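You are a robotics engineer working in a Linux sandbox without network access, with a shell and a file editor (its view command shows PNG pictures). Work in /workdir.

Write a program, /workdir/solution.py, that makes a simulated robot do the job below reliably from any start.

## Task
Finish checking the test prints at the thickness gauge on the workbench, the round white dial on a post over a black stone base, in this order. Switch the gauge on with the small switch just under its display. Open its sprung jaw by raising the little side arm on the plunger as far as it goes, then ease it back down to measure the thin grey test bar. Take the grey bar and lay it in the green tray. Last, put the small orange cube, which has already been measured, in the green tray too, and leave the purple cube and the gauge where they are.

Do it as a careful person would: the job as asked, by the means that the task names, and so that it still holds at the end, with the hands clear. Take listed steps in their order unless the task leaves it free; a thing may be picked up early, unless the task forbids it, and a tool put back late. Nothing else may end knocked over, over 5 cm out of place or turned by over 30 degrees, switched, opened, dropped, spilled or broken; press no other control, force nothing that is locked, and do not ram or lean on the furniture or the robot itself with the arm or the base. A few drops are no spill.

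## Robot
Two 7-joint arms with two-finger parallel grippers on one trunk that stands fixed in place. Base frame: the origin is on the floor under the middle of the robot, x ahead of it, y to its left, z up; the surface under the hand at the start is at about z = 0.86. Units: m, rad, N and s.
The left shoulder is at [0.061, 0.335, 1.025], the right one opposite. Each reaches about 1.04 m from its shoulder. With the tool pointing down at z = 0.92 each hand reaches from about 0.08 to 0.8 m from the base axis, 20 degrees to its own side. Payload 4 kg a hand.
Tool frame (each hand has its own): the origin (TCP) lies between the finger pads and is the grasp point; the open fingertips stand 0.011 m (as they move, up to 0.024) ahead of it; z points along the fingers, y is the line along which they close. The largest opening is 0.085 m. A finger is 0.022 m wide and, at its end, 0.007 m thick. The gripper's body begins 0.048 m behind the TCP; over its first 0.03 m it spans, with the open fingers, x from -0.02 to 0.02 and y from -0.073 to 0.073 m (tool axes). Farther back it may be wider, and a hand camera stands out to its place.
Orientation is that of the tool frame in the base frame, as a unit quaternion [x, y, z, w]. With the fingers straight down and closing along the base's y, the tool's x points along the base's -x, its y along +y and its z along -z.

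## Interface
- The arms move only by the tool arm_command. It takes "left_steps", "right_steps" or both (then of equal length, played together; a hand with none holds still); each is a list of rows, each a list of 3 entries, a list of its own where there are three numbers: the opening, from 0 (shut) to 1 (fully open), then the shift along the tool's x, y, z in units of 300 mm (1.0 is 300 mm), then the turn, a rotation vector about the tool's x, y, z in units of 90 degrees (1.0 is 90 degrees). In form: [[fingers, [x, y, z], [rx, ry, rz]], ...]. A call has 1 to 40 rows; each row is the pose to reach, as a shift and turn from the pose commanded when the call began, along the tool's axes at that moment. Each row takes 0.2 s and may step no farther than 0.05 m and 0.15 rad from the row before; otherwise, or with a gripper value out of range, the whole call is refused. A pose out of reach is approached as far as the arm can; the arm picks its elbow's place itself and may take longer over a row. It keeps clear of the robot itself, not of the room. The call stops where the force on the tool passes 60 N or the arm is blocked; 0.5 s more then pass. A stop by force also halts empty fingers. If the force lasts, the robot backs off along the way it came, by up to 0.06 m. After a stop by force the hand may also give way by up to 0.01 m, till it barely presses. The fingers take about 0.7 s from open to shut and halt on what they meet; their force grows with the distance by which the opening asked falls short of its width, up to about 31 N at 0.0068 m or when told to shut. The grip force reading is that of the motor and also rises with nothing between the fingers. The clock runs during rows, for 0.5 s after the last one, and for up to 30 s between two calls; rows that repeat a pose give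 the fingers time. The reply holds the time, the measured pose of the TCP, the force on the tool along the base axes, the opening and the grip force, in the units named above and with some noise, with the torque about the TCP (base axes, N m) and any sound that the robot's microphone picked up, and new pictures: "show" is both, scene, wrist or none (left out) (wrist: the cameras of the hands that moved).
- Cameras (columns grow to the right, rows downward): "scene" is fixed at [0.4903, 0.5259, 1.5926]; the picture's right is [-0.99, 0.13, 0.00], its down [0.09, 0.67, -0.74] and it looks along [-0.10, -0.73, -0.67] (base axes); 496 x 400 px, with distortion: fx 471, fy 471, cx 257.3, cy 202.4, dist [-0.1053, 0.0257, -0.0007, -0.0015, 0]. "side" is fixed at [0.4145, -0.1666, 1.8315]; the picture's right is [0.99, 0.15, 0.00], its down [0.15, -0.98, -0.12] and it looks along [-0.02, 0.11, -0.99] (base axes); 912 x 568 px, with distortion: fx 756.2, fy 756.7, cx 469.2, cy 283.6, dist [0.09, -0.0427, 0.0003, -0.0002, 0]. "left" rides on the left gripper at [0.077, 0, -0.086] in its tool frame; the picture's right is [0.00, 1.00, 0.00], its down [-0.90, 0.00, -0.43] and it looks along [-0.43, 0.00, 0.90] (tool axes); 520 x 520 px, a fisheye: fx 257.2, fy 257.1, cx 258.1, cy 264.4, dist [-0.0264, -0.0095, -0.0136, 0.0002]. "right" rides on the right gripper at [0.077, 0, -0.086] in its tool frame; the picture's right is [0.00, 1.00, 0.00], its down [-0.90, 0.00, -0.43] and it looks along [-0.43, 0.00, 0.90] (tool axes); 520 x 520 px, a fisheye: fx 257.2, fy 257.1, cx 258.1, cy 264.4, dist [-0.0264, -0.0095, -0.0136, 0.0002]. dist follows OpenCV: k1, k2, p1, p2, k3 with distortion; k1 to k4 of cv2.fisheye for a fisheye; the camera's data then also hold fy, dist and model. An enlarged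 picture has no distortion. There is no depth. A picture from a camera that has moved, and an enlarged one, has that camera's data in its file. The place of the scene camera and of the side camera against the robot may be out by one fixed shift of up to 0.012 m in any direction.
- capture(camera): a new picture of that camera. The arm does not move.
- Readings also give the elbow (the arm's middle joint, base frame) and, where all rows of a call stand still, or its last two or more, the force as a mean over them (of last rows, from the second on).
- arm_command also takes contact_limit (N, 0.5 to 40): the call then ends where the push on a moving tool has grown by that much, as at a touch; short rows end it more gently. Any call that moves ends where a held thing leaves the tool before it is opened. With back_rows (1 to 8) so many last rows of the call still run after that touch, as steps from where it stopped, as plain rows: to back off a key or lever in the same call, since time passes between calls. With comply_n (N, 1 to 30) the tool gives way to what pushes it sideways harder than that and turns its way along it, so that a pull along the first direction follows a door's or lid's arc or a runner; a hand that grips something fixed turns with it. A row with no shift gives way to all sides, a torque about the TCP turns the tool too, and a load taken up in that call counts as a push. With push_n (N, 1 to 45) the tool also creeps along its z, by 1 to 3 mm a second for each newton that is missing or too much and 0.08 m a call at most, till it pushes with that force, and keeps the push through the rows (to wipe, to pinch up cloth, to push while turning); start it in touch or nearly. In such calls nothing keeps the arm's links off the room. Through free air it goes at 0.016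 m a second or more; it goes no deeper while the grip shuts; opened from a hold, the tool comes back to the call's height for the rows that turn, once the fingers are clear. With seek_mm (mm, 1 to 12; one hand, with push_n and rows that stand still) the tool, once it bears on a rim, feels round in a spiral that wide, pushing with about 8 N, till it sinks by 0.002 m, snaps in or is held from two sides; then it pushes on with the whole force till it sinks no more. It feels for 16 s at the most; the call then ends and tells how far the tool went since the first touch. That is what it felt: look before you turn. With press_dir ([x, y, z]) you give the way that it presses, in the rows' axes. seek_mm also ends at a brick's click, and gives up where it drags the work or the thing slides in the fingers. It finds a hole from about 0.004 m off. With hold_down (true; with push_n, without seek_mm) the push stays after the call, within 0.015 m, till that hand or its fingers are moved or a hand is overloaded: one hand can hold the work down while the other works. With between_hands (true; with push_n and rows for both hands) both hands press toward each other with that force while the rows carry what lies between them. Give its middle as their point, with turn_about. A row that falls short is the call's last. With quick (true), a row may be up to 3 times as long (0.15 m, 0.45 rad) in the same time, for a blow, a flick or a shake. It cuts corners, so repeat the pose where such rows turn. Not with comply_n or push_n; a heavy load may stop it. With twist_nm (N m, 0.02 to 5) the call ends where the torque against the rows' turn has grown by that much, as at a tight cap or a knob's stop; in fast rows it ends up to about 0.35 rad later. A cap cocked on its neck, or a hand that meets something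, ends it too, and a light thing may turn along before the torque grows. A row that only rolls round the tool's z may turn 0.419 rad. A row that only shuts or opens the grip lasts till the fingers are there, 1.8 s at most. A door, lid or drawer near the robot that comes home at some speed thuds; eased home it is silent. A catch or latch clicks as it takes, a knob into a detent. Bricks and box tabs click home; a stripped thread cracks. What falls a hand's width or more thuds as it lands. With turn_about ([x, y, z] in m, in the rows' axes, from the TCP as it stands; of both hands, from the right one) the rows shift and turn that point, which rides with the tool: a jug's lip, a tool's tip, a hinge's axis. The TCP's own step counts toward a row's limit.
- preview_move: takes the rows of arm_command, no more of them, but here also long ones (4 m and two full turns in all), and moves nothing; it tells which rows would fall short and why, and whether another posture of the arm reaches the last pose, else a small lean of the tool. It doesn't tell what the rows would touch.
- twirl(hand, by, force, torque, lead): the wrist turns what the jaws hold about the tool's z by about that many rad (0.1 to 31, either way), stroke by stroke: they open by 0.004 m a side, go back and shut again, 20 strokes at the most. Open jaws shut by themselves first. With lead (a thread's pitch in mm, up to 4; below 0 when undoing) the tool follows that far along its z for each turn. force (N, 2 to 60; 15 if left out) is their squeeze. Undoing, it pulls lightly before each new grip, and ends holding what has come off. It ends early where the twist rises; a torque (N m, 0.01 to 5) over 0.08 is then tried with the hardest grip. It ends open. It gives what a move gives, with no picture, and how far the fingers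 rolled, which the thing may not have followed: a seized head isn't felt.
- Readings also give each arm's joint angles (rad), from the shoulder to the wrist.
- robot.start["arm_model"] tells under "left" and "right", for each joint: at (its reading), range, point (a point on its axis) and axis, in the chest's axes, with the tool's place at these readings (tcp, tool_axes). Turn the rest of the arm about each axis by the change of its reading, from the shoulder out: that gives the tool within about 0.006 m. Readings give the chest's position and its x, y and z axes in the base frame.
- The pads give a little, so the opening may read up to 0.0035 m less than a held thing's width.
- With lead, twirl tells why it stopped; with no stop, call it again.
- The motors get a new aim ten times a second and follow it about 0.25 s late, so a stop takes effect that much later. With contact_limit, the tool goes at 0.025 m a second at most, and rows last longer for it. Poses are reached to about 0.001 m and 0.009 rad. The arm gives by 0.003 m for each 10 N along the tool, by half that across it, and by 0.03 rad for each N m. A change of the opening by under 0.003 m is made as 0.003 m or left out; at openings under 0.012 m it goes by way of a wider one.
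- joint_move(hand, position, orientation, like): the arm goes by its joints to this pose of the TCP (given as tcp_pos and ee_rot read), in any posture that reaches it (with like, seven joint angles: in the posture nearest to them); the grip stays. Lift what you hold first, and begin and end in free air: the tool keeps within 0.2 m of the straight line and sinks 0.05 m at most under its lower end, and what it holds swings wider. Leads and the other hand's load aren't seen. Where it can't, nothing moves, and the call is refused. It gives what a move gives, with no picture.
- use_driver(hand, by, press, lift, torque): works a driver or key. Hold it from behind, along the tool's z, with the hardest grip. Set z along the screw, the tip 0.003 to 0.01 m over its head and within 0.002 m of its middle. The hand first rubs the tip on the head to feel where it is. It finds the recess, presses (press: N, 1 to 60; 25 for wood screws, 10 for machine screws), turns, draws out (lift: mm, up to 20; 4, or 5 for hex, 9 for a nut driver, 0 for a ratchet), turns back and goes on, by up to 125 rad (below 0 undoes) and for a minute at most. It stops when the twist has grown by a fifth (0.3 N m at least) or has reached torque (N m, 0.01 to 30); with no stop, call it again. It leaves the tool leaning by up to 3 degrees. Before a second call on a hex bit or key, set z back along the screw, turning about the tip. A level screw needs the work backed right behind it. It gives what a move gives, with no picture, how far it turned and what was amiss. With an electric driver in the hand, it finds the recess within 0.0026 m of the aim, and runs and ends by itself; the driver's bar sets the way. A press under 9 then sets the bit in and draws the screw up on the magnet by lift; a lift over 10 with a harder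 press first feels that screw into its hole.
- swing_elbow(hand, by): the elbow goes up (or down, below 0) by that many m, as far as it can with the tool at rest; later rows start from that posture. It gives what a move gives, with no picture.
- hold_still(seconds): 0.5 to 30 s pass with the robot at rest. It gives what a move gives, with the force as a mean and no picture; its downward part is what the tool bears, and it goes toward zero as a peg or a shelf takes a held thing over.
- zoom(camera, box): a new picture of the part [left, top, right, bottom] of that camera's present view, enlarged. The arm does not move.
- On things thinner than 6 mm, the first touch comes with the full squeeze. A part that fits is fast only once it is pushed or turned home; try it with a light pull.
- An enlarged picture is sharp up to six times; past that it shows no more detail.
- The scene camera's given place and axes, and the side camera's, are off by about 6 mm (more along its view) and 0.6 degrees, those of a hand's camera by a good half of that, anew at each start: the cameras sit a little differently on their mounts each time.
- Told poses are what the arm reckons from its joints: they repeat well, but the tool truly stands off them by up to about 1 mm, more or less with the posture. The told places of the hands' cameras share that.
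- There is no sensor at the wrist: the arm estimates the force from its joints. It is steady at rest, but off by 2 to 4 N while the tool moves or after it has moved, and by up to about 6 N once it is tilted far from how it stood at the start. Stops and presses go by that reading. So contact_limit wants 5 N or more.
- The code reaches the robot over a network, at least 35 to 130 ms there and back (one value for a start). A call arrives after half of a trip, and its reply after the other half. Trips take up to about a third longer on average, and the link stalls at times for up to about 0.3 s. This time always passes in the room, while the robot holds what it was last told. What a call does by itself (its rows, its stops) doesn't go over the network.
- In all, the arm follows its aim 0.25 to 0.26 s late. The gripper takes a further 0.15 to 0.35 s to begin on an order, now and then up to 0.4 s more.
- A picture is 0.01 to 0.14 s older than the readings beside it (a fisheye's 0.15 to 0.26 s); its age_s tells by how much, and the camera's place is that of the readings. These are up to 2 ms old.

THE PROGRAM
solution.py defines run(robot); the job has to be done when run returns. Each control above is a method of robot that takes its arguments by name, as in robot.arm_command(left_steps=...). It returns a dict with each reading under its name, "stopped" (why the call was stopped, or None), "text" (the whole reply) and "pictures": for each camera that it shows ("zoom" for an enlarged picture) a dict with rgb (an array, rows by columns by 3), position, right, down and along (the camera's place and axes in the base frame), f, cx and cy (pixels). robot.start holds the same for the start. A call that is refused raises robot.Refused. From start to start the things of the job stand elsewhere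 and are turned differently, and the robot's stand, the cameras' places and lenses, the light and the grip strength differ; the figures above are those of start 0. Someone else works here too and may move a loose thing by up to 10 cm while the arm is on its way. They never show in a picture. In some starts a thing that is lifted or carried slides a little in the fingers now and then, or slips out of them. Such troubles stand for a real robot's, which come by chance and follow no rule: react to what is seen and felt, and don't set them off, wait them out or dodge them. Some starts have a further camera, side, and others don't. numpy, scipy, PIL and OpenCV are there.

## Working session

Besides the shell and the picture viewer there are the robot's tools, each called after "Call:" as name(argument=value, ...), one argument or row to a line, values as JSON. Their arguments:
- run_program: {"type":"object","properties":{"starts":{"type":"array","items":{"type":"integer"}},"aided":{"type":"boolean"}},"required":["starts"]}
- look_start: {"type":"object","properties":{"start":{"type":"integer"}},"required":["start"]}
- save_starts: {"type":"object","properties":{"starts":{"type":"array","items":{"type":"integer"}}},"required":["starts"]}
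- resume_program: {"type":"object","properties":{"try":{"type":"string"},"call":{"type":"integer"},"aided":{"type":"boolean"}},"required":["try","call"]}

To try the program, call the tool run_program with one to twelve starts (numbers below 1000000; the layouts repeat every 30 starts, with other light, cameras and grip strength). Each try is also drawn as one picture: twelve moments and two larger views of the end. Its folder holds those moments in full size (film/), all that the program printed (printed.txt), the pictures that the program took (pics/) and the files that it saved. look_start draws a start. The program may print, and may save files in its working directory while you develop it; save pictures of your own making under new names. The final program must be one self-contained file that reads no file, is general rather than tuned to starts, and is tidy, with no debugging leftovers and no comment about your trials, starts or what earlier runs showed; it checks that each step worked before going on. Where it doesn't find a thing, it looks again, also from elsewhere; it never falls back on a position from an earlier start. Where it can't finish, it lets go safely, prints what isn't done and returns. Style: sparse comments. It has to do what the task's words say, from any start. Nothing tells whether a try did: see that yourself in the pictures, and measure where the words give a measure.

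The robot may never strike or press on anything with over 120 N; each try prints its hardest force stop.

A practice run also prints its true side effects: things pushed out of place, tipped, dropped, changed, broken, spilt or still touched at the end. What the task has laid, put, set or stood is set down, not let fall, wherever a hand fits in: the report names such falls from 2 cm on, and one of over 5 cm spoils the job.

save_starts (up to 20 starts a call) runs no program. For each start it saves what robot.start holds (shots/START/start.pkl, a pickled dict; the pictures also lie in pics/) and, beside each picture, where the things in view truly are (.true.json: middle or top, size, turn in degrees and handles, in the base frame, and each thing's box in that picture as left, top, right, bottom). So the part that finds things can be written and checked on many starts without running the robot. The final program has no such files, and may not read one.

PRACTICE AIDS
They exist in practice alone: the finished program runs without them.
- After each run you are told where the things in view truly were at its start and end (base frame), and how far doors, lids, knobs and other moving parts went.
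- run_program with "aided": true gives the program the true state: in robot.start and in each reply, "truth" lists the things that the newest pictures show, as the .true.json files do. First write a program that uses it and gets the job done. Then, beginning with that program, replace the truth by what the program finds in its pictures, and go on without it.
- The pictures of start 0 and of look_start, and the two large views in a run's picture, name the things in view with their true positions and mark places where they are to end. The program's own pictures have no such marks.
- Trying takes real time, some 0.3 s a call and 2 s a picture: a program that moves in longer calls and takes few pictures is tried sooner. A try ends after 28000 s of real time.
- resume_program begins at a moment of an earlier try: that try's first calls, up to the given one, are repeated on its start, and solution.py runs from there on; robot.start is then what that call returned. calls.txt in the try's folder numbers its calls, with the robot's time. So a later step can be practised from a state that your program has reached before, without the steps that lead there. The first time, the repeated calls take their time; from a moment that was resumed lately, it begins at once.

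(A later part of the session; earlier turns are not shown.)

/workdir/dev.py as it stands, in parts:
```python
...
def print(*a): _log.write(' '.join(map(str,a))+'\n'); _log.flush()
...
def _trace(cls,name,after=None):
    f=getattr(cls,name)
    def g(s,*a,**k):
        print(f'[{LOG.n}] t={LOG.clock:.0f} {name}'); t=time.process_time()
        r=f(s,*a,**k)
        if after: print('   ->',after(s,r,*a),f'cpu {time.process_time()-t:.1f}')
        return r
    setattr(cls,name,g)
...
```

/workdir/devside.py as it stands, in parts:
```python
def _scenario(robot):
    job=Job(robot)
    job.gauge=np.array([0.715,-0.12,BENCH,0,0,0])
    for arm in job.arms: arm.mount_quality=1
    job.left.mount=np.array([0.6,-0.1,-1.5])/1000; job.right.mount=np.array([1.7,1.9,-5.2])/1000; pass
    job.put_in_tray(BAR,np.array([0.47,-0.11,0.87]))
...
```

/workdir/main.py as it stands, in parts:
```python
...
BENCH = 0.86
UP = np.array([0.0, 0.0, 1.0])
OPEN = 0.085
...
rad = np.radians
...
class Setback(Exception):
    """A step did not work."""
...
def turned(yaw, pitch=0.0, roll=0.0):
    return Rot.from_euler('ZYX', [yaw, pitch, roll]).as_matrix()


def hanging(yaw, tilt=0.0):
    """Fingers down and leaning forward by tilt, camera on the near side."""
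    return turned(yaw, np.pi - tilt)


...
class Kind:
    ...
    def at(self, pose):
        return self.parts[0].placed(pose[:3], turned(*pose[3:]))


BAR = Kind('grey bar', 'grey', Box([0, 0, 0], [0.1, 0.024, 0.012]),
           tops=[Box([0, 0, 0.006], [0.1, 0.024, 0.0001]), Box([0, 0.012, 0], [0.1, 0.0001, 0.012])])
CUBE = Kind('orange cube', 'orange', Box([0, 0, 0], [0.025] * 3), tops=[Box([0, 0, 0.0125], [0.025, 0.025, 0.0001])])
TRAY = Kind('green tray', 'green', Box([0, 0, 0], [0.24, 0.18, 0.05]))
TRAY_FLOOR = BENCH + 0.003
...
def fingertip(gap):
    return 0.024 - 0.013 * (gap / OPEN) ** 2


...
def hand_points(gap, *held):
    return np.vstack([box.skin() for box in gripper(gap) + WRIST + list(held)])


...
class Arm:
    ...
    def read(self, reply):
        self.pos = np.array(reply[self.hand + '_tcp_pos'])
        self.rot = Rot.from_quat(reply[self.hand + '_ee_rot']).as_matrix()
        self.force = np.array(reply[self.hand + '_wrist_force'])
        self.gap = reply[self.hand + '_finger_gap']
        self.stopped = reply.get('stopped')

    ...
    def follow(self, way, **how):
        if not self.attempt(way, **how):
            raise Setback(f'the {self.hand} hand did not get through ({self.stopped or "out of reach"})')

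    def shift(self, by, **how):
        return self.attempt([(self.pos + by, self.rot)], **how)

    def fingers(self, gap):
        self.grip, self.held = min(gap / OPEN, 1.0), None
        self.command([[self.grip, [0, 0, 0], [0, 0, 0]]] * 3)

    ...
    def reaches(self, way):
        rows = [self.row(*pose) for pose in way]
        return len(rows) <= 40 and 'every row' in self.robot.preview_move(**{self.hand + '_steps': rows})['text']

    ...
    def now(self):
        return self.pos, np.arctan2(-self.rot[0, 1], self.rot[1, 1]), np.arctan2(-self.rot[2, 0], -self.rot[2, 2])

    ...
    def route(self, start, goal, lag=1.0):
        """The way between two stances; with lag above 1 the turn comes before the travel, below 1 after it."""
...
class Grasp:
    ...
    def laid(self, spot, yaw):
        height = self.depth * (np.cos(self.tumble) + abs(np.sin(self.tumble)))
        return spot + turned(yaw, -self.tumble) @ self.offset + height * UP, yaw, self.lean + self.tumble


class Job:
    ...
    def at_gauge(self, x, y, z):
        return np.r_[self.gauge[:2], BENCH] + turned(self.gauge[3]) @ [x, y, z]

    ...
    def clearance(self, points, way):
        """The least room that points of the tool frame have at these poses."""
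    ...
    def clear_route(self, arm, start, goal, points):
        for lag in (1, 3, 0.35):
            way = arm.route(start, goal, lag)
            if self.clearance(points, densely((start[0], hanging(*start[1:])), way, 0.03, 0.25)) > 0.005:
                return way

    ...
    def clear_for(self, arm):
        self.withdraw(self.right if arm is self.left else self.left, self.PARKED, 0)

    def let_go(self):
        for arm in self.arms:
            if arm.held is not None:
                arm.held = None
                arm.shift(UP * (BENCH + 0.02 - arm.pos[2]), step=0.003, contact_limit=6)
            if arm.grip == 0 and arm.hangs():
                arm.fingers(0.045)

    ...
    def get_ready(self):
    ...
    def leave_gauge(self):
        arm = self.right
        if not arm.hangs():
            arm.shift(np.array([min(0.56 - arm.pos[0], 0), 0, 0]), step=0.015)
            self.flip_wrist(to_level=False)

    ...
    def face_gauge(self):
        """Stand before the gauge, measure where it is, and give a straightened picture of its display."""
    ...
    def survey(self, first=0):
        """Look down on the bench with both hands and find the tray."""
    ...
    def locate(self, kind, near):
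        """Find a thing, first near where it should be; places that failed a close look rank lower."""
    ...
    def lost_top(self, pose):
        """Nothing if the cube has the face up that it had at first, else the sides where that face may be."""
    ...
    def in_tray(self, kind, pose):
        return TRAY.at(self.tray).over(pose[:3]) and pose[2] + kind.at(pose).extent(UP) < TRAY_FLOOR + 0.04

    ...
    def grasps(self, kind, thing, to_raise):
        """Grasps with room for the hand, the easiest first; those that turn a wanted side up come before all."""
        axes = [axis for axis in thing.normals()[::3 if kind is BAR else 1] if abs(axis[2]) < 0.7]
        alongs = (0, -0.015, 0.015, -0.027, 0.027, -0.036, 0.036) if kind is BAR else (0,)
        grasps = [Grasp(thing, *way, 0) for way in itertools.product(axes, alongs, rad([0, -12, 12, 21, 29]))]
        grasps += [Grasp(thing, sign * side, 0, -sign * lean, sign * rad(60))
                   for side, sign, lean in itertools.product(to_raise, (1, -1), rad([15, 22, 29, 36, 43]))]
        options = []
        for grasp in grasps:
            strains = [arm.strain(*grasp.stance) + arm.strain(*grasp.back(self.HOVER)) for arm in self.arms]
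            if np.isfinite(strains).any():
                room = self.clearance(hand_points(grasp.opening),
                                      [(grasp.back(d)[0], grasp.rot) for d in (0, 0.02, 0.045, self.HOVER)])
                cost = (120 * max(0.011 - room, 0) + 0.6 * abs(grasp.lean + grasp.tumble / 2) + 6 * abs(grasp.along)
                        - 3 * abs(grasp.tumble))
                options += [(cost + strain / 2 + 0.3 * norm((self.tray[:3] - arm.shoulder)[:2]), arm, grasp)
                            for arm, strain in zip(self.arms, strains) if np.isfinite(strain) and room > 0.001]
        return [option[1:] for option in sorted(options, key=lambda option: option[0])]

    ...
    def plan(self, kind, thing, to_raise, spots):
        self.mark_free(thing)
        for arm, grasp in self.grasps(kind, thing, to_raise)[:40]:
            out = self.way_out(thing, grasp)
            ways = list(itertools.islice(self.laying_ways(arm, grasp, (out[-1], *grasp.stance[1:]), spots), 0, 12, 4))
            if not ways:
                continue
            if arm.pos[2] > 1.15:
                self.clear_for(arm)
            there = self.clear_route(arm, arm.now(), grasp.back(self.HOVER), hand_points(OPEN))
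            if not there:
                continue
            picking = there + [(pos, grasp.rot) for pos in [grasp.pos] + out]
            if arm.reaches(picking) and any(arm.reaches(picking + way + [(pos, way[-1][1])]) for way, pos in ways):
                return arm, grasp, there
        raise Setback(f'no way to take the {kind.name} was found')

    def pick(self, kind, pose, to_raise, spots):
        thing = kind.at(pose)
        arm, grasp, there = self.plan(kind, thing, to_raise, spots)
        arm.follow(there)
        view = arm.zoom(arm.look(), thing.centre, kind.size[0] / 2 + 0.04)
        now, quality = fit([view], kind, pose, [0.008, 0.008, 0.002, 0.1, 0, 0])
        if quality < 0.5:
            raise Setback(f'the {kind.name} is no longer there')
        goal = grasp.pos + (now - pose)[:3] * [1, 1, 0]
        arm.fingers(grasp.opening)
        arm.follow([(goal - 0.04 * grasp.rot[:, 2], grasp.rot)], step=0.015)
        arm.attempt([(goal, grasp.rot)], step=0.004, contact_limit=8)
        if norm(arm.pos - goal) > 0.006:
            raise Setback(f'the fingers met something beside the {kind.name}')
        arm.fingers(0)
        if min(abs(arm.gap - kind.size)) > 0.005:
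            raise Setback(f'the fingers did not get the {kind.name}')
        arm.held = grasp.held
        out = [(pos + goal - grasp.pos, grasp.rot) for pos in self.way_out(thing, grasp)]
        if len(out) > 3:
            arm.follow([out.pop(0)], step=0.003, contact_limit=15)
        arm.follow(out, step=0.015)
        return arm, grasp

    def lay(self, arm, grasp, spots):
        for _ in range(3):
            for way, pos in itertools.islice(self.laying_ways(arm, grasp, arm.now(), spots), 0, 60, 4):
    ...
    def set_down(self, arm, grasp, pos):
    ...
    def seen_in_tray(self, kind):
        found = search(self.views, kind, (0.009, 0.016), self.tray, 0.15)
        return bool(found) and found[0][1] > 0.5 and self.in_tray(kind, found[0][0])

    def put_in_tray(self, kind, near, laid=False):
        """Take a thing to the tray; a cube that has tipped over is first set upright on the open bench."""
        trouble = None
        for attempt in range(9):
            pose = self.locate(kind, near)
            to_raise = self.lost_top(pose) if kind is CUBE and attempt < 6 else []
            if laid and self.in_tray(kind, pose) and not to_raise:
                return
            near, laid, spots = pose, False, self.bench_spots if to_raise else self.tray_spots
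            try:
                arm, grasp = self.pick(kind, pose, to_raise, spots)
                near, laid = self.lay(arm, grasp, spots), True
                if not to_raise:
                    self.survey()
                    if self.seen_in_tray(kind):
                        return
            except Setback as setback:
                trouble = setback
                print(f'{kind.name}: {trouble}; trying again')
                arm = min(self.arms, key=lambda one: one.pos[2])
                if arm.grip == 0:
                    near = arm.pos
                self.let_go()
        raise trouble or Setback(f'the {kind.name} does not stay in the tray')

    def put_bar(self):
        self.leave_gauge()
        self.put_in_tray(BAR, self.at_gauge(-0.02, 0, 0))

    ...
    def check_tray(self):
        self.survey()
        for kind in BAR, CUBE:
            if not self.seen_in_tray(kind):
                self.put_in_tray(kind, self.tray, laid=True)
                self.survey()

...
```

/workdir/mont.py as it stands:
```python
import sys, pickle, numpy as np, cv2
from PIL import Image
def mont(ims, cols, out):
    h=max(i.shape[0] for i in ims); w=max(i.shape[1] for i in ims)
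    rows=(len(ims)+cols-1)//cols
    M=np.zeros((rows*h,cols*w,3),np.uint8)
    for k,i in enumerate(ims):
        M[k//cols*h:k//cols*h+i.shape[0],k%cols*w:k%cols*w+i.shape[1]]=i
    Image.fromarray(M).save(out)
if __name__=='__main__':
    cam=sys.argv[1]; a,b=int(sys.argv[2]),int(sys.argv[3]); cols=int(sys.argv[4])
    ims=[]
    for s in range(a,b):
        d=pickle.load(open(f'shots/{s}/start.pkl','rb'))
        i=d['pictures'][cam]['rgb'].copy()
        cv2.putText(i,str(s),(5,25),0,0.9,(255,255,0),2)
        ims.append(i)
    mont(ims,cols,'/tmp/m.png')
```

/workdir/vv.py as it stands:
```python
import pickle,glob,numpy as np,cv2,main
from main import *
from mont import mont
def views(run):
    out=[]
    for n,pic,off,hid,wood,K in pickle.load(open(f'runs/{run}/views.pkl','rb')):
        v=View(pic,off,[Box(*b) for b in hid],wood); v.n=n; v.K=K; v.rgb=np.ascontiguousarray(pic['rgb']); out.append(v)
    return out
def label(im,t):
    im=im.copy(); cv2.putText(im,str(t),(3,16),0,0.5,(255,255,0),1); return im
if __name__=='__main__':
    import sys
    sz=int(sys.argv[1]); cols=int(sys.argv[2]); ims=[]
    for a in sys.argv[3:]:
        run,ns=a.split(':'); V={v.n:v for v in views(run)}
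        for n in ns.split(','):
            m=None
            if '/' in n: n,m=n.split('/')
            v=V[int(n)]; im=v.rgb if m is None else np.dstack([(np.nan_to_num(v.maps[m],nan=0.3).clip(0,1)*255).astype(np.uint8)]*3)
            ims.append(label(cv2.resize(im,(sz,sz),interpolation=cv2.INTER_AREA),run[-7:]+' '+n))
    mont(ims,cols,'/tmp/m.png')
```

```bash
cd /workdir; cp main.py main_v4.py; python3 - <<'E'
s=open('main.py').read()
def rep(a,b):
    global s
    assert s.count(a)==1,(s.count(a),a)
    s=s.replace(a,b)
rep("if kind is BAR else (0,)\n        grasps =","if kind is BAR else (0, -0.006, 0.006)\n        grasps =")
rep("+ 6 * abs(grasp.along)\n                        - 3 * abs(grasp.tumble))","- 3 * abs(grasp.tumble)\n                        + 0.6 * abs(grasp.along) / kind.size[0])")
rep('''                return arm, grasp, there
        raise Setback(f'no way to take the {kind.name} was found')
''','''                return arm, grasp, there
        self.drag_clear(thing)
        raise Setback(f'there was no way to take the {kind.name} where it lay')

    def drag_clear(self, thing):
        """Press the shut fingertips on a thing that lies too close to something, and draw it into the open."""
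        skin, points, options = thing.skin() + 0.005 * UP, hand_points(0), []
        top = thing.centre + thing.size.min() / 2 * UP
        for heading in rad(range(0, 360, 20)):
            pull = 0.05 * turned(heading)[:, 0]
            gain = np.mean([self.clearance(skin, [(pull * s, np.eye(3))]) for s in np.linspace(0.15, 1, 6)])
            for arm, (yaw, tilt) in itertools.product(self.arms, [(heading + np.pi, rad(15)), (heading, rad(-12))]):
                rot = hanging(yaw, tilt)
                pos = top - fingertip(0) * rot[:, 2] + 0.003 * UP
                strain = arm.strain(pos, yaw, tilt) + arm.strain(pos + pull, yaw, tilt)
                if np.isfinite(strain) and self.clearance(points, [(pos + pull / 10, rot), (pos + pull, rot)]) > 0.001:
                    options.append((strain - 300 * gain, arm, (pos + pull / 10, yaw, tilt), pull))
        for _, arm, (pos, yaw, tilt), pull in sorted(options, key=lambda option: option[0])[:8]:
            self.clear_for(arm)
            way = self.clear_route(arm, arm.now(), (pos + self.CARRY * UP, yaw, tilt), hand_points(OPEN))
            if way and arm.reaches(way + [(pos, way[-1][1]), (pos + pull, way[-1][1])]):
                arm.follow(way)
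                arm.fingers(0)
                if not arm.attempt([(pos - 0.008 * UP, way[-1][1])], step=0.004, contact_limit=6):
                    arm.shift(-0.001 * UP)
                    arm.shift(pull, step=0.004, contact_limit=12)
                arm.shift(self.CARRY * UP)
                return
''')
a=s.index("    def put_in_tray("); b=s.index("    def put_bar(")
s=s[:a]+'''    def put_in_tray(self, kind, near):
        """Take a thing to the tray; a cube that has tipped over is first set upright on the open bench."""
        askew = 0
        for attempt in range(9):
            near = pose = self.locate(kind, near)
            to_raise = self.lost_top(pose) if kind is CUBE and attempt < 6 else []
            if self.in_tray(kind, pose):
                askew += 1
                if askew > 2 or not to_raise and pose[2] < TRAY_FLOOR + kind.size[2] / 2 + 0.003:
                    return
            spots = self.bench_spots if to_raise else self.tray_spots
            try:
                near = self.lay(*self.pick(kind, pose, to_raise, spots), spots)
                if not to_raise:
                    self.survey()
                    if self.seen_in_tray(kind):
                        return
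            except Setback as trouble:
                print(f'{kind.name}: {trouble}; trying again')
                arm = min(self.arms, key=lambda one: one.pos[2])
                if arm.grip == 0:
                    near = arm.pos
                self.let_go()
        raise Setback(f'the {kind.name} is not in the tray')

'''+s[b:]
rep("self.put_in_tray(kind, self.tray, laid=True)","self.put_in_tray(kind, self.tray)")
open('main.py','w').write(s)
E
cat > devwall.py <<'E'
def _scenario(robot):
    job=Job(robot)
    kind=BAR if KIND=='bar' else CUBE
    job.get_ready(); job.face_gauge(); job.leave_gauge()
    pose=job.locate(kind,job.at_gauge(-0.02,0,0) if kind is BAR else None)
    if kind is CUBE: job.lost_top(pose)
    arm,g=job.pick(kind,pose,[],job.tray_spots)
    T=TRAY.at(job.tray); R=turned(job.tray[3]); best=None
    for k,sg,off,flip in itertools.product((0,1),(1,-1),(0,0.04,-0.04),(0,np.pi)):
        n=sg*R[:,k]; t=R[:,1-k]
        spot=np.r_[job.tray[:2],BENCH]+n*(T.size[k]/2+0.062)+t*off
        st=g.laid(spot,np.arctan2(t[1],t[0])+flip)
        c=arm.strain(*st)-100*min(job.clearance(hand_points(g.opening,g.held),[(st[0],hanging(*st[1:]))]),0.008)
        if spot[0]>0.25 and (best is None or c<best[0]): best=(c,st,n,spot)
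    c,st,n,spot=best; print('scenario',c,spot,n)
    arm.follow(arm.route(arm.now(),(st[0]+0.08*UP,*st[1:]))); job.set_down(arm,g,st[0]); arm.fingers(0)
    for yaw,tilt in (np.arctan2(-n[1],-n[0]),rad(20)),(np.arctan2(n[1],n[0]),rad(-15)):
        rot=hanging(yaw,tilt); p=spot+n*0.035+0.006*UP-fingertip(0)*rot[:,2]
        if np.isfinite(arm.strain(p,yaw,tilt)): break
    arm.follow(arm.route(arm.now(),(p+0.08*UP,yaw,tilt))); arm.attempt([(p,rot),(p-n*0.059,rot)],step=0.005,contact_limit=8); arm.shift(n*0.02); arm.shift(0.1*UP)
    print('==== retrieving')
    job.put_in_tray(kind,spot)
_run=_scenario
_trace(Job,'drag_clear',lambda s,r,*a:r)
E
(cat main.py dev.py devwall.py; echo "KIND='bar'") > solution.py; python3 -c "import solution"; awk 'length>120' main.py
```

```text
(no output)
```

Call:
run_program(
  starts=[63,67],
  aided=true,
)

```text
start 63: the program ran to its end; ended at 218 s after 122 calls; force stops 0; side effects: none; picture: runs/023_start63/film.png
truly, at the start (base frame, m): thickness gauge power switch middle [0.688, -0.07, 1.026], turned to -24.0 degrees (shut -24.0, open 24.0); thickness gauge lifter middle [0.715, -0.091, 0.96], slid to 0.0115 (shut 0.0, open 0.05); printed test bar middle [0.691, -0.075, 0.901], turned 180.0 degrees; done tray top [0.327, 0.19, 0.863], turned 11.0 degrees; test cube middle [0.523, 0.07, 0.872], turned 20.0 degrees; spool roller middle [0.516, -0.2, 0.869], turned -94.0 degrees; test cube middle [0.54, -0.032, 0.872], turned -90.0 degrees; spool roller middle [0.519, -0.275, 0.869], turned -96.0 degrees; arbor press ram middle [0.72, -0.3, 1.123], slid to -0.0 (shut 0.0, open 0.07); done tray middle [0.327, 0.19, 0.885], turned 11.0 degrees; spool roller middle [0.53, -0.35, 0.869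], turned -85.0 degrees; drone battery middle [0.538, 0.168, 0.873], turned -90.0 degrees; thickness gauge middle [0.74, -0.07, 0.98], turned -90.0 degrees; drone battery middle [0.536, 0.233, 0.873], turned -88.0 degrees; drone battery middle [0.524, 0.298, 0.873], turned -82.0 degrees; drone battery charger power switch middle [0.653, 0.102, 0.883], turned to -24.0 degrees (shut -24.0, open 24.0)
truly, at the end (base frame, m): thickness gauge power switch middle [0.688, -0.07, 1.026], turned to -24.0 degrees (shut -24.0, open 24.0); thickness gauge lifter middle [0.715, -0.091, 0.949], slid to -0.0 (shut 0.0, open 0.05); printed test bar middle [0.353, 0.192, 0.869], turned -169.0 degrees; done tray top [0.327, 0.19, 0.863], turned 11.0 degrees; test cube middle [0.523, 0.07, 0.872], turned 20.0 degrees; done tray middle [0.327, 0.19, 0.885], turned 11.0 degrees; spool roller middle [0.516, -0.2, 0.869], turned -94.0 degrees; drone battery middle [0.538, 0.168, 0.873], turned -90.0 degrees; arbor press ram middle [0.72, -0.3, 1.123], slid to -0.0 (shut 0.0, open 0.07); drone battery middle [0.536, 0.233, 0.873], turned -88.0 degrees; spool roller middle [0.519, -0.275, 0.869], turned -96.0 degrees; drone battery middle [0.524, 0.298, 0.873], turned -82.0 degrees; test cube middle [0.54, -0.032, 0.872], turned -90.0 degrees; spool roller middle [0.53, -0.35, 0.869], turned -85.0 degrees
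truly, parts that move: thickness gauge power switch turns from -24 (shut) to 24 (open) degrees: -24 at the start, -24 to -24 on the way, -24 at the end; thickness gauge lifter slides from 0 (shut) to 50 (open) mm: 11.5 at the start, -0 to 11.5 on the way, -0 at the end; arbor press ram slides from 0 (shut) to 70 (open) mm: -0 at the start, -0 to -0 on the way, -0 at the end; drone battery charger power switch turns from -24 (shut) to 24 (open) degrees: -24 at the start, -24 to -24 on the way, -24 at the end; arbor press lever turns from 0 (shut) to 95 (open) degrees: -0 at the start, -0 to -0 on the way, -0 at the end; blue parts cabinet bottom row fourth drawer slides from 0 (shut) to 100 (open) mm: -0 at the start, -0 to -0 on the way, -0 at the end

start 67: the program ran to its end; ended at 256 s after 142 calls; force stops 0; side effects: none; picture: runs/023_start67/film.png
truly, at the start (base frame, m): thickness gauge power switch middle [0.738, -0.07, 1.026], turned to -24.0 degrees (shut -24.0, open 24.0); thickness gauge lifter middle [0.765, -0.091, 0.96], slid to 0.0115 (shut 0.0, open 0.05); printed test bar middle [0.741, -0.075, 0.901], turned 180.0 degrees; done tray top [0.391, 0.2, 0.863], turned 111.0 degrees; test cube middle [0.598, 0.029, 0.872], turned 43.0 degrees; done tray middle [0.391, 0.2, 0.885], turned 111.0 degrees; drone battery middle [0.609, 0.26, 0.873], turned -82.0 degrees; drone battery middle [0.621, 0.195, 0.873], turned -88.0 degrees; drone battery middle [0.623, 0.13, 0.873], turned -90.0 degrees; finished sensor board middle [0.597, 0.4, 0.864], turned -85.0 degrees; drone battery charger power switch middle [0.703, 0.102, 0.883], turned to -24.0 degrees (shut -24.0, open 24.0); spool roller middle [0.566, -0.2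, 0.869], turned -94.0 degrees; spool roller middle [0.569, -0.275, 0.869], turned -96.0 degrees; test cube middle [0.625, -0.07, 0.872], turned -90.0 degrees; finished sensor board middle [0.578, 0.485, 0.864], turned -79.0 degrees; drone battery charger middle [0.79, 0.18, 0.889], turned -90.0 degrees
truly, at the end (base frame, m): thickness gauge power switch middle [0.738, -0.07, 1.026], turned to -24.0 degrees (shut -24.0, open 24.0); thickness gauge lifter middle [0.765, -0.091, 0.949], slid to -0.0 (shut 0.0, open 0.05); printed test bar middle [0.404, 0.168, 0.869], turned -159.0 degrees; done tray top [0.391, 0.2, 0.863], turned 111.0 degrees; test cube middle [0.598, 0.029, 0.872], turned 43.0 degrees; done tray middle [0.391, 0.2, 0.885], turned 111.0 degrees; spool roller middle [0.566, -0.2, 0.869], turned -94.0 degrees; spool roller middle [0.569, -0.275, 0.869], turned -96.0 degrees; drone battery middle [0.621, 0.195, 0.873], turned -88.0 degrees; drone battery middle [0.609, 0.26, 0.873], turned -82.0 degrees; drone battery middle [0.623, 0.13, 0.873], turned -90.0 degrees; arbor press ram middle [0.77, -0.3, 1.123], slid to -0.0 (shut 0.0, open 0.07); spool roller middle [0.58, -0.35, 0.869], turned -85.0 degrees
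truly, parts that move: thickness gauge power switch turns from -24 (shut) to 24 (open) degrees: -24 at the start, -24 to -24 on the way, -24 at the end; thickness gauge lifter slides from 0 (shut) to 50 (open) mm: 11.5 at the start, -0 to 11.5 on the way, -0 at the end; drone battery charger power switch turns from -24 (shut) to 24 (open) degrees: -24 at the start, -24 to -24 on the way, -24 at the end; arbor press ram slides from 0 (shut) to 70 (open) mm: -0 at the start, -0 to -0 on the way, -0 at the end; arbor press lever turns from 0 (shut) to 95 (open) degrees: -0 at the start, -0 to -0 on the way, -0 at the end
```

```bash
cd /workdir; for d in runs/023_*; do echo == $d; sed -n '/^scenario/,$p' $d/log.txt | grep -v "search green\|fit grey\|preview" | cut -c1-160 | head -40; done
```

```text
== runs/023_start63
scenario -0.7509936340252424 [0.3924 0.0456 0.86  ] [ 0.1877 -0.9822 -0.    ]
   [52] moved printed test bar [0.593, -0.04, 0.945] 179.0 -> [0.391, 0.043, 0.946] -170.0 tilt 0 
   [53] moved printed test bar [0.391, 0.043, 0.946] -170.0 -> [0.391, 0.045, 0.891] -170.0 tilt 0 
   [54] moved printed test bar [0.391, 0.045, 0.891] -170.0 -> [0.391, 0.044, 0.866] -170.0 tilt 0 
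   [54] short left [ 0.3 -0.4  9.6] 0.0 [0.8 0.1 2.5]
   [59] moved printed test bar [0.391, 0.044, 0.866] -170.0 -> [0.382, 0.091, 0.866] -169.0 tilt 0 
==== retrieving
  [67] search grey bar [0.84, 0.61, 0.47, 0.41, 0.39] err [-0.3 -2.6  8.5] [ 0.   0.5 91.4]
[67] t=118 inspect
  [75] search grey bar [0.95, 0.65, 0.41] err [ 2.4 -2.1 -4.4] [-0.  -0.4 -6.4]
[75] t=128 pick
[75] t=128 plan
[75] t=128 drag_clear
   [80] short right [ 0.  -0.1  6.2] 0.0 [ 1.3 -1.2  1.7]
   [82] moved printed test bar [0.382, 0.091, 0.866] -169.0 -> [0.407, 0.049, 0.868] -171.0 tilt 13 
   [83] moved printed test bar [0.407, 0.049, 0.868] -171.0 -> [0.407, 0.049, 0.866] -171.0 tilt 0 
   -> None cpu 0.5
grey bar: there was no way to take the grey bar where it lay; trying again
[83] t=154 let_go
  [90] search grey bar [0.81, 0.48, 0.46, 0.41, 0.35] err [-1.2 -1.1  4.9] [ 0.2  1.3 91. ]
[90] t=165 inspect
  [98] search grey bar [0.98, 0.56, 0.48, 0.43] err [-1.  -1.4 -1.6] [ 0.2  0.4 -9.2]
[98] t=177 pick
[98] t=177 plan
   -> ('left', array([9., 0., 0., 0.]), array([-0.   ,  0.   ,  0.019]), np.float64(0.0135)) cpu 1.0
   [109] moved printed test bar [0.407, 0.048, 0.866] -171.0 -> [0.407, 0.048, 0.946] -171.0 tilt 0 
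   -> 0.024 cpu 1.2
[109] t=198 lay
   [111] moved printed test bar [0.407, 0.048, 0.946] -171.0 -> [0.354, 0.194, 0.95] -169.0 tilt 1 
  [112] fit green tray q 0.91 err [0.6 1.1 0. ] [0.2 0.  0. ]
   [113] moved printed test bar [0.354, 0.194, 0.95] -169.0 -> [0.353, 0.193, 0.893] -169.0 tilt 1 
   [114] moved printed test bar [0.353, 0.193, 0.893] -169.0 -> [0.353, 0.192, 0.869] -169.0 tilt 0 
   [114] short left [-0.2 -0.9 10. ] 0.01 [ 1.5 -0.9  1.8]
   -> (array([0.3549, 0.1936, 0.888 ]), array([ 0.03 , -0.   ,  0.003])) cpu 0.3
  [122] search grey bar [0.94, 0.56, 0.43, 0.3, 0.27] err [-0.3 -1.9 -0.1] [-0.4 -0.7  0.7]
end 122 217.5
== runs/023_start67
scenario -0.748483284900617 [0.4955 0.0446 0.86  ] [ 0.3685 -0.9296 -0.    ]
   [52] moved printed test bar [0.644, -0.037, 0.947] 180.0 -> [0.493, 0.044, 0.948] -158.0 tilt 0 
   [53] moved printed test bar [0.493, 0.044, 0.948] -158.0 -> [0.493, 0.043, 0.891] -158.0 tilt 0 
   [54] moved printed test bar [0.493, 0.043, 0.891] -158.0 -> [0.494, 0.043, 0.866] -158.0 tilt 0 
   [54] short left [ 0.7 -0.3  9.3] 0.01 [1.  0.4 1.6]
   [59] moved printed test bar [0.493, 0.043, 0.866] -158.0 -> [0.476, 0.086, 0.866] -159.0 tilt 0 
==== retrieving
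  [67] search grey bar [0.75, 0.61, 0.54, 0.51, 0.38] err [-2.7 -4.1  5. ] [ 1.3  3.1 21.9]
[67] t=121 inspect
  [75] search grey bar [0.99, 0.56] err [ 1.7  0.6 -2.4] [ 0.7  0.5 14. ]
[75] t=133 pick
[75] t=133 plan
[75] t=133 drag_clear
   -> None cpu 0.5
grey bar: there was no way to take the grey bar where it lay; trying again
[81] t=154 let_go
  [88] search grey bar [0.85, 0.61, 0.45, 0.43, 0.41] err [-4.7 -2.5  4.3] [ 0.8  1.8 31. ]
[88] t=165 inspect
  [96] search grey bar [0.99, 0.56, 0.38] err [ 1.   0.1 -3.6] [ 0.7  0.1 12.7]
[96] t=176 pick
[96] t=176 plan
[96] t=176 drag_clear
   [101] short right [0.2 0.2 6.4] 0.01 [-0.3  0.3  4. ]
   [103] moved printed test bar [0.478, 0.086, 0.866] -159.0 -> [0.502, 0.046, 0.868] -161.0 tilt 12 
   [104] moved printed test bar [0.502, 0.046, 0.868] -161.0 -> [0.502, 0.045, 0.866] -161.0 tilt 0 
   -> None cpu 0.4
grey bar: there was no way to take the grey bar where it lay; trying again
[104] t=202 let_go
  [111] search grey bar [0.94, 0.62, 0.58, 0.38, 0.2] err [-1.  -2.5 -0.2] [-0.1  1.7  7.1]
[111] t=212 inspect
  [119] search grey bar [0.99, 0.63, 0.51] err [ 1.3 -0.2 -5. ] [ 1.  -1.3  2.6]
[119] t=222 pick
[119] t=222 plan
   -> ('left', array([19.,  0.,  0.,  0.]), array([-0.   ,  0.   ,  0.019]), np.float64(0.0133)) cpu 1.0
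   [129] moved printed test bar [0.501, 0.044, 0.866] -161.0 -> [0.502, 0.045, 0.946] -161.0 tilt 1 
   -> 0.0241 cpu 1.2
[129] t=237 lay
   [131] moved printed test bar [0.502, 0.045, 0.946] -161.0 -> [0.402, 0.168, 0.948] -159.0 tilt 0 
  [132] fit green tray q 0.97 err [ 1.3 -1.3  0. ] [0.5 0.  0. ]
   [133] moved printed test bar [0.402, 0.168, 0.948] -159.0 -> [0.402, 0.168, 0.894] -159.0 tilt 0 
```

```bash
cd /workdir; sed -n '/\[75\] t=133 plan/,/\[81\]/p' runs/023_start67/log.txt | cut -c1-260; sed -n 75,82p runs/023_start67/calls.txt
```

```text
[75] t=133 plan
[75] t=133 drag_clear
   -> None cpu 0.5
grey bar: there was no way to take the grey bar where it lay; trying again
[81] t=154 let_go
75 133.1 s zoom
76 140.3 s arm_command
77 140.4 s preview_move
78 145.3 s arm_command
79 147.4 s arm_command
80 152.4 s arm_command
81 153.6 s arm_command
82 155.5 s arm_command
```

```bash
cd /workdir; python3 - <<'E'
s=open('main.py').read()
def rep(a,b):
    global s
    assert s.count(a)==1,(s.count(a),a)
    s=s.replace(a,b)
a=s.index("            for arm, (yaw, tilt) in itertools.product(self.arms, [(heading"); b=s.index("        for _, arm, (pos, yaw, tilt), pull in sorted")
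s=s[:a]+'''            for arm, turn, tilt in itertools.product(self.arms, (0, np.pi), rad([0, -12, 12])):
                yaw, rot = heading + turn, hanging(heading + turn, tilt)
                pos = top + 0.07 * pull - fingertip(0) * rot[:, 2] + 0.002 * UP
                strain = arm.strain(pos, yaw, tilt) + arm.strain(pos + pull, yaw, tilt) + 2 * abs(tilt)
                if np.isfinite(strain) and self.clearance(points, [(pos, rot), (pos + pull, rot)]) > 0:
                    options.append((strain - 300 * gain, arm, (pos, yaw, tilt), pull))
'''+s[b:]
open('main.py','w').write(s)
E
(cat main.py dev.py devwall.py; echo "KIND='cube'; "; echo "_r2=_run
def _run(robot):
    global KIND
    KIND='bar' if robot.start['left_tcp_pos'][2]>1.18 else 'cube'
    _r2(robot)") > solution.py; python3 -c "import solution"; awk 'length>120' main.py
```

```text
(no output)
```

Call:
run_program(
  starts=[67,63,68],
  aided=true,
)

```text
start 67: the program ran to its end; ended at 71 s after 48 calls; force stops 0; side effects: none; picture: runs/024_start67/film.png
truly, at the start (base frame, m): thickness gauge power switch middle [0.738, -0.07, 1.026], turned to -24.0 degrees (shut -24.0, open 24.0); thickness gauge lifter middle [0.765, -0.091, 0.96], slid to 0.0115 (shut 0.0, open 0.05); printed test bar middle [0.741, -0.075, 0.901], turned 180.0 degrees; done tray top [0.391, 0.2, 0.863], turned 111.0 degrees; test cube middle [0.598, 0.029, 0.872], turned 43.0 degrees; done tray middle [0.391, 0.2, 0.885], turned 111.0 degrees; drone battery middle [0.609, 0.26, 0.873], turned -82.0 degrees; drone battery middle [0.621, 0.195, 0.873], turned -88.0 degrees; drone battery middle [0.623, 0.13, 0.873], turned -90.0 degrees; finished sensor board middle [0.597,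 0.4, 0.864], turned -85.0 degrees; drone battery charger power switch middle [0.703, 0.102, 0.883], turned to -24.0 degrees (shut -24.0, open 24.0); spool roller middle [0.566, -0.2, 0.869], turned -94.0 degrees; spool roller middle [0.569, -0.275, 0.869], turned -96.0 degrees; test cube middle [0.625, -0.07, 0.872], turned -90.0 degrees; finished sensor board middle [0.578, 0.485, 0.864], turned -79.0 degrees; drone battery charger middle [0.79, 0.18, 0.889], turned -90.0 degrees
truly, at the end (base frame, m): thickness gauge power switch middle [0.738, -0.07, 1.026], turned to -24.0 degrees (shut -24.0, open 24.0); thickness gauge lifter middle [0.765, -0.091, 0.96], slid to 0.0115 (shut 0.0, open 0.05); printed test bar middle [0.741, -0.075, 0.901], turned 180.0 degrees; done tray top [0.391, 0.2, 0.863], turned 111.0 degrees; test cube middle [0.504, 0.035, 0.872], turned 43.0 degrees; drone battery middle [0.623, 0.13, 0.873], turned -90.0 degrees; test cube middle [0.625, -0.07, 0.872], turned -90.0 degrees; drone battery charger power switch middle [0.703, 0.102, 0.883], turned to -24.0 degrees (shut -24.0, open 24.0); drone battery middle [0.621, 0.195, 0.873], turned -88.0 degrees; thickness gauge middle [0.79, -0.07, 0.98], turned -90.0 degrees; drone battery middle [0.609, 0.26, 0.873], turned -82.0 degrees; spool roller middle [0.566, -0.2, 0.869], turned -94.0 degrees; drone battery charger middle [0.79, 0.18, 0.889], turned -90.0 degrees; done tray middle [0.391, 0.2, 0.885], turned 111.0 degrees; spool roller middle [0.569, -0.275, 0.869], turned -96.0 degrees; wire drawer middle [0.418, -0.18, 0.739], slid to 0.0 (shut 0.0, open 0.34)
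truly, parts that move: thickness gauge power switch turns from -24 (shut) to 24 (open) degrees: -24 at the start, -24 to -24 on the way, -24 at the end; thickness gauge lifter slides from 0 (shut) to 50 (open) mm: 11.5 at the start, 11.5 to 11.5 on the way, 11.5 at the end; drone battery charger power switch turns from -24 (shut) to 24 (open) degrees: -24 at the start, -24 to -24 on the way, -24 at the end; arbor press ram slides from 0 (shut) to 70 (open) mm: -0 at the start, -0 to -0 on the way, -0 at the end; arbor press lever turns from 0 (shut) to 95 (open) degrees: -0 at the start, -0 to -0 on the way, -0 at the end; wire drawer slides from 0 (shut) to 340 (open) mm: 0 at the start, 0 to 0 on the way, 0 at the end
CRASH

start 63: the program ran to its end; ended at 221 s after 122 calls; force stops 0; side effects: none; picture: runs/024_start63/film.png
truly, at the start (base frame, m): thickness gauge power switch middle [0.688, -0.07, 1.026], turned to -24.0 degrees (shut -24.0, open 24.0); thickness gauge lifter middle [0.715, -0.091, 0.96], slid to 0.0115 (shut 0.0, open 0.05); printed test bar middle [0.691, -0.075, 0.901], turned 180.0 degrees; done tray top [0.327, 0.19, 0.863], turned 11.0 degrees; test cube middle [0.523, 0.07, 0.872], turned 20.0 degrees; spool roller middle [0.516, -0.2, 0.869], turned -94.0 degrees; test cube middle [0.54, -0.032, 0.872], turned -90.0 degrees; spool roller middle [0.519, -0.275, 0.869], turned -96.0 degrees; arbor press ram middle [0.72, -0.3, 1.123], slid to -0.0 (shut 0.0, open 0.07); done tray middle [0.327, 0.19, 0.885], turned 11.0 degrees; spool roller middle [0.53, -0.35, 0.869], turned -85.0 degrees; drone battery middle [0.538, 0.168, 0.873], turned -90.0 degrees; thickness gauge middle [0.74, -0.07, 0.98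], turned -90.0 degrees; drone battery middle [0.536, 0.233, 0.873], turned -88.0 degrees; drone battery middle [0.524, 0.298, 0.873], turned -82.0 degrees; drone battery charger power switch middle [0.653, 0.102, 0.883], turned to -24.0 degrees (shut -24.0, open 24.0)
truly, at the end (base frame, m): thickness gauge power switch middle [0.688, -0.07, 1.026], turned to -24.0 degrees (shut -24.0, open 24.0); thickness gauge lifter middle [0.715, -0.091, 0.949], slid to -0.0 (shut 0.0, open 0.05); printed test bar middle [0.295, 0.181, 0.869], turned -170.0 degrees; done tray top [0.327, 0.19, 0.863], turned 11.0 degrees; test cube middle [0.523, 0.07, 0.872], turned 20.0 degrees; done tray middle [0.327, 0.19, 0.885], turned 11.0 degrees; spool roller middle [0.516, -0.2, 0.869], turned -94.0 degrees; drone battery middle [0.538, 0.168, 0.873], turned -90.0 degrees; arbor press ram middle [0.72, -0.3, 1.123], slid to -0.0 (shut 0.0, open 0.07); drone battery middle [0.536, 0.233, 0.873], turned -88.0 degrees; spool roller middle [0.519, -0.275, 0.869], turned -96.0 degrees; drone battery middle [0.524, 0.298, 0.873], turned -82.0 degrees; test cube middle [0.54, -0.032, 0.872], turned -90.0 degrees; spool roller middle [0.53, -0.35, 0.869], turned -85.0 degrees
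truly, parts that move: thickness gauge power switch turns from -24 (shut) to 24 (open) degrees: -24 at the start, -24 to -24 on the way, -24 at the end; thickness gauge lifter slides from 0 (shut) to 50 (open) mm: 11.5 at the start, -0 to 11.5 on the way, -0 at the end; arbor press ram slides from 0 (shut) to 70 (open) mm: -0 at the start, -0 to -0 on the way, -0 at the end; drone battery charger power switch turns from -24 (shut) to 24 (open) degrees: -24 at the start, -24 to -24 on the way, -24 at the end; arbor press lever turns from 0 (shut) to 95 (open) degrees: -0 at the start, -0 to -0 on the way, -0 at the end; blue parts cabinet bottom row fourth drawer slides from 0 (shut) to 100 (open) mm: -0 at the start, -0 to -0 on the way, -0 at the end

start 68: the program ran to its end; ended at 184 s after 110 calls; force stops 0; side effects: none; picture: runs/024_start68/film.png
truly, at the start (base frame, m): thickness gauge power switch middle [0.688, -0.07, 1.026], turned to -24.0 degrees (shut -24.0, open 24.0); thickness gauge lifter middle [0.715, -0.091, 0.96], slid to 0.0115 (shut 0.0, open 0.05); printed test bar middle [0.691, -0.075, 0.901], turned 180.0 degrees; done tray top [0.29, -0.121, 0.863], turned 114.0 degrees; test cube middle [0.559, -0.077, 0.872], turned 6.0 degrees; drone battery middle [0.475, 0.13, 0.873], turned -90.0 degrees; drone battery middle [0.473, 0.195, 0.873], turned -88.0 degrees; drone battery middle [0.461, 0.26, 0.873], turned -82.0 degrees; spool roller middle [0.52, -0.275, 0.869], turned -96.0 degrees; spool roller middle [0.516, -0.2, 0.869], turned -94.0 degrees; done tray middle [0.29, -0.121, 0.885], turned 114.0 degrees; drone battery charger power switch middle [0.653, 0.102, 0.883], turned to -24.0 degrees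 (shut -24.0, open 24.0); test cube middle [0.477, -0.07, 0.872], turned -90.0 degrees; spool roller middle [0.53, -0.35, 0.869], turned -85.0 degrees; arbor press ram middle [0.72, -0.3, 1.123], slid to -0.0 (shut 0.0, open 0.07); drone battery charger middle [0.74, 0.18, 0.889], turned -90.0 degrees
truly, at the end (base frame, m): thickness gauge power switch middle [0.688, -0.07, 1.026], turned to -24.0 degrees (shut -24.0, open 24.0); thickness gauge lifter middle [0.715, -0.091, 0.96], slid to 0.0115 (shut 0.0, open 0.05); printed test bar middle [0.691, -0.075, 0.901], turned 180.0 degrees; done tray top [0.286, -0.123, 0.863], turned 115.0 degrees; test cube middle [0.282, -0.092, 0.875], turned 10.0 degrees; done tray middle [0.286, -0.123, 0.885], turned 115.0 degrees; drone battery middle [0.473, 0.195, 0.873], turned -88.0 degrees; drone battery middle [0.475, 0.13, 0.873], turned -90.0 degrees; drone battery middle [0.461, 0.26, 0.873], turned -82.0 degrees; test cube middle [0.477, -0.07, 0.872], turned -90.0 degrees; spool roller middle [0.516, -0.2, 0.869], turned -94.0 degrees; arbor press ram middle [0.72, -0.3, 1.123], slid to -0.0 (shut 0.0, open 0.07); spool roller middle [0.52, -0.275, 0.869], turned -96.0 degrees; spool roller middle [0.53, -0.35, 0.869], turned -85.0 degrees
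truly, parts that move: thickness gauge power switch turns from -24 (shut) to 24 (open) degrees: -24 at the start, -24 to -24 on the way, -24 at the end; thickness gauge lifter slides from 0 (shut) to 50 (open) mm: 11.5 at the start, 11.5 to 11.5 on the way, 11.5 at the end; drone battery charger power switch turns from -24 (shut) to 24 (open) degrees: -24 at the start, -24 to -24 on the way, -24 at the end; arbor press ram slides from 0 (shut) to 70 (open) mm: -0 at the start, -0 to -0 on the way, -0 at the end; wire drawer slides from 0 (shut) to 340 (open) mm: 0 at the start, 0 to 0 on the way, 0 at the end; arbor press lever turns from 0 (shut) to 95 (open) degrees: -0 at the start, -0 to -0 on the way, -0 at the end; servos drawer slides from 0 (shut) to 340 (open) mm: 0 at the start, 0 to 0 on the way, 0 at the end; board test jig lever turns from 0 (shut) to 95 (open) degrees: -0 at the start, -0 to -0 on the way, -0 at the end
```

```bash
cd /workdir; for d in runs/024_*; do echo == $d; sed -n '/^==== retr/,$p' $d/log.txt | grep -v "search \|fit \|preview\|inspect\|face\|lost_top\|-> \[\]" | cut -c1-140 | head -22;  grep -B1 "==== retr" $d/log.txt | head -1; tail -2 $d/log.txt; done
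```

```text
== runs/024_start63
==== retrieving
[75] t=130 pick
[75] t=130 plan
[75] t=130 drag_clear
   [80] short right [-0.3  0.   5.6] 0.0 [-0.1 -0.2  2.5]
   [82] moved printed test bar [0.381, 0.09, 0.866] -169.0 -> [0.405, 0.048, 0.866] -169.0 tilt 0 
   -> None cpu 1.1
grey bar: there was no way to take the grey bar where it lay; trying again
[83] t=157 let_go
[98] t=180 pick
[98] t=180 plan
   -> ('left', array([11.,  0.,  0.,  0.]), array([-0.   ,  0.   ,  0.019]), np.float64(0.0148)) cpu 1.0
   [109] moved printed test bar [0.406, 0.048, 0.866] -169.0 -> [0.405, 0.047, 0.946] -169.0 tilt 0 
   -> 0.024 cpu 1.2
[109] t=202 lay
   [111] moved printed test bar [0.405, 0.047, 0.946] -169.0 -> [0.295, 0.183, 0.948] -170.0 tilt 0 
   [113] moved printed test bar [0.295, 0.183, 0.948] -170.0 -> [0.294, 0.182, 0.894] -170.0 tilt 0 
   [114] moved printed test bar [0.294, 0.182, 0.894] -170.0 -> [0.295, 0.181, 0.869] -170.0 tilt 0 
   [114] short left [ 0.4 -0.7 10.1] 0.0 [0.  1.1 1.8]
   -> (array([0.2953, 0.1823, 0.888 ]), array([-0.03 , -0.   ,  0.003])) cpu 0.3
end 122 221.1
   [59] moved printed test bar [0.39, 0.043, 0.866] -170.0 -> [0.381, 0.09, 0.866] -169.0 tilt 0 
  [122] search grey bar [0.92, 0.57, 0.44, 0.3, 0.21] err [-1.  -2.5 -1.9] [ 0.7  1.3 -2.7]
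end 122 221.1
== runs/024_start67

end 48 71.3
== runs/024_start68
==== retrieving
[85] t=142 pick
[85] t=142 plan
   -> ('right', array([ 22., -26.,  12.,   0.]), array([0.0032, 0.    , 0.0134]), np.float64(0.0056)) cpu 0.8
   [96] moved orange [0.363, -0.043, 0.873] 21.0 -> [0.363, -0.044, 0.954] 21.0 tilt 0 
   -> 0.0252 cpu 1.0
[96] t=163 lay
   [98] moved orange [0.363, -0.043, 0.954] 21.0 -> [0.276, -0.093, 0.955] 10.0 tilt 25 
   [100] moved orange [0.276, -0.093, 0.955] 10.0 -> [0.277, -0.094, 0.899] 10.0 tilt 25 
   [101] moved orange [0.277, -0.094, 0.899] 10.0 -> [0.277, -0.093, 0.88] 10.0 tilt 25 
   [101] short right [ 0.7  0.3 14.8] 0.0 [-2.2 -0.9  2.2]
   [102] short right [ 0.7  0.4 14.8] 0.0 [-1.2  0.3  0.6]
   [103] moved orange [0.277, -0.093, 0.88] 10.0 -> [0.282, -0.092, 0.875] 10.0 tilt 0 
   -> (array([ 0.2737, -0.0941,  0.8895]), array([-0.0292,  0.0031,  0.0045])) cpu 0.3
end 110 183.4
   [57] moved done tray [0.29, -0.121, 0.885] 114.0 -> [0.287, -0.122, 0.885] 115.0 tilt 0 
  [110] search orange cube [0.88] err [  0.9  -2.7 -13.7] [ -1.5 -16.8  -8.9]
end 110 183.4
```

```bash
cd /workdir; tail -18 runs/024_start67/log.txt | cut -c1-170; echo; sed -n '/^==== retr/,/ plan$/p' runs/024_start68/log.txt | cut -c1-170
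```

```text
   [46] moved orange [0.598, 0.029, 0.872] 43.0 -> [0.504, 0.035, 0.872] 43.0 tilt 0 
Traceback (most recent call last):
  File "solution.py", line 1142, in run
    try: _run(LOG)
         ~~~~^^^^^
  File "solution.py", line 1175, in _run
    _r2(robot)
    ~~~^^^^^^^
  File "solution.py", line 1152, in _scenario
    arm,g=job.pick(kind,pose,[],job.tray_spots)
          ~~~~~~~~^^^^^^^^^^^^^^^^^^^^^^^^^^^^^
  File "solution.py", line 1116, in g
    r=f(s,*a,**k)
  File "solution.py", line 919, in pick
    raise Setback(f'the fingers did not get the {kind.name}')
<run_path>.Setback: the fingers did not get the orange cube

end 48 71.3

==== retrieving
  [65] search green tray [0.87, 0.87, 0.86, 0.47, 0.43] err [-4.8 -2.2  0. ] [0.1 0.  0. ]
  [65] search orange cube [0.61, 0.46, 0.3, 0.29] err [ 0.4 -1.9 -7.3] [ 4.2 -4.1  3.6]
[65] t=113 inspect
  [73] search orange cube [0.55, 0.44] err [ 2.2 -0.8 -3. ] [ -8.2 -29.    9.8]
  [73] fit orange cube q 0.50 err [ 2.4 -0.3 -3.9] [ -4.4 -34.    7.1]
  [73] fit orange cube q 0.53 err [-0.3  0.1 -3.7] [0.6 0.  0. ]
  [77] search green tray [0.73, 0.41, 0.27, 0.2, 0.14] err [-3.7  0.1  0. ] [-0.  0.  0.]
  [77] search orange cube [0.91, 0.69, 0.35, 0.11] err [ -7.2 -25.1  41.1] [ 15.3  27.1 -37.8]
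  [77] search orange cube [0.71, 0.71, 0.56, 0.56, 0.52] err [ -6.7 -19.8  30.9] [-35.5  38.9 -10.5]
[77] t=129 inspect
  [85] search orange cube [0.65] err [-4.1 -0.9  4.4] [-3.5 29.6 -3.6]
  [85] fit orange cube q 0.60 err [-1.6 -0.8 -3.4] [-3.4 25.6 -3.2]
  [85] fit orange cube q 0.48 err [-0.7  0.1 -1.5] [0. 0. 0.]
[85] t=142 lost_top
    face [0. 0. 1.] [0.77, 0.77]
   -> [] cpu 0.2
[85] t=142 pick
[85] t=142 plan
```

```bash
cd /workdir; python3 vv.py 280 4 024_start68:70,70/orange,73,73/orange,82,82/orange,85,85/orange
```

```text
(no output)
```

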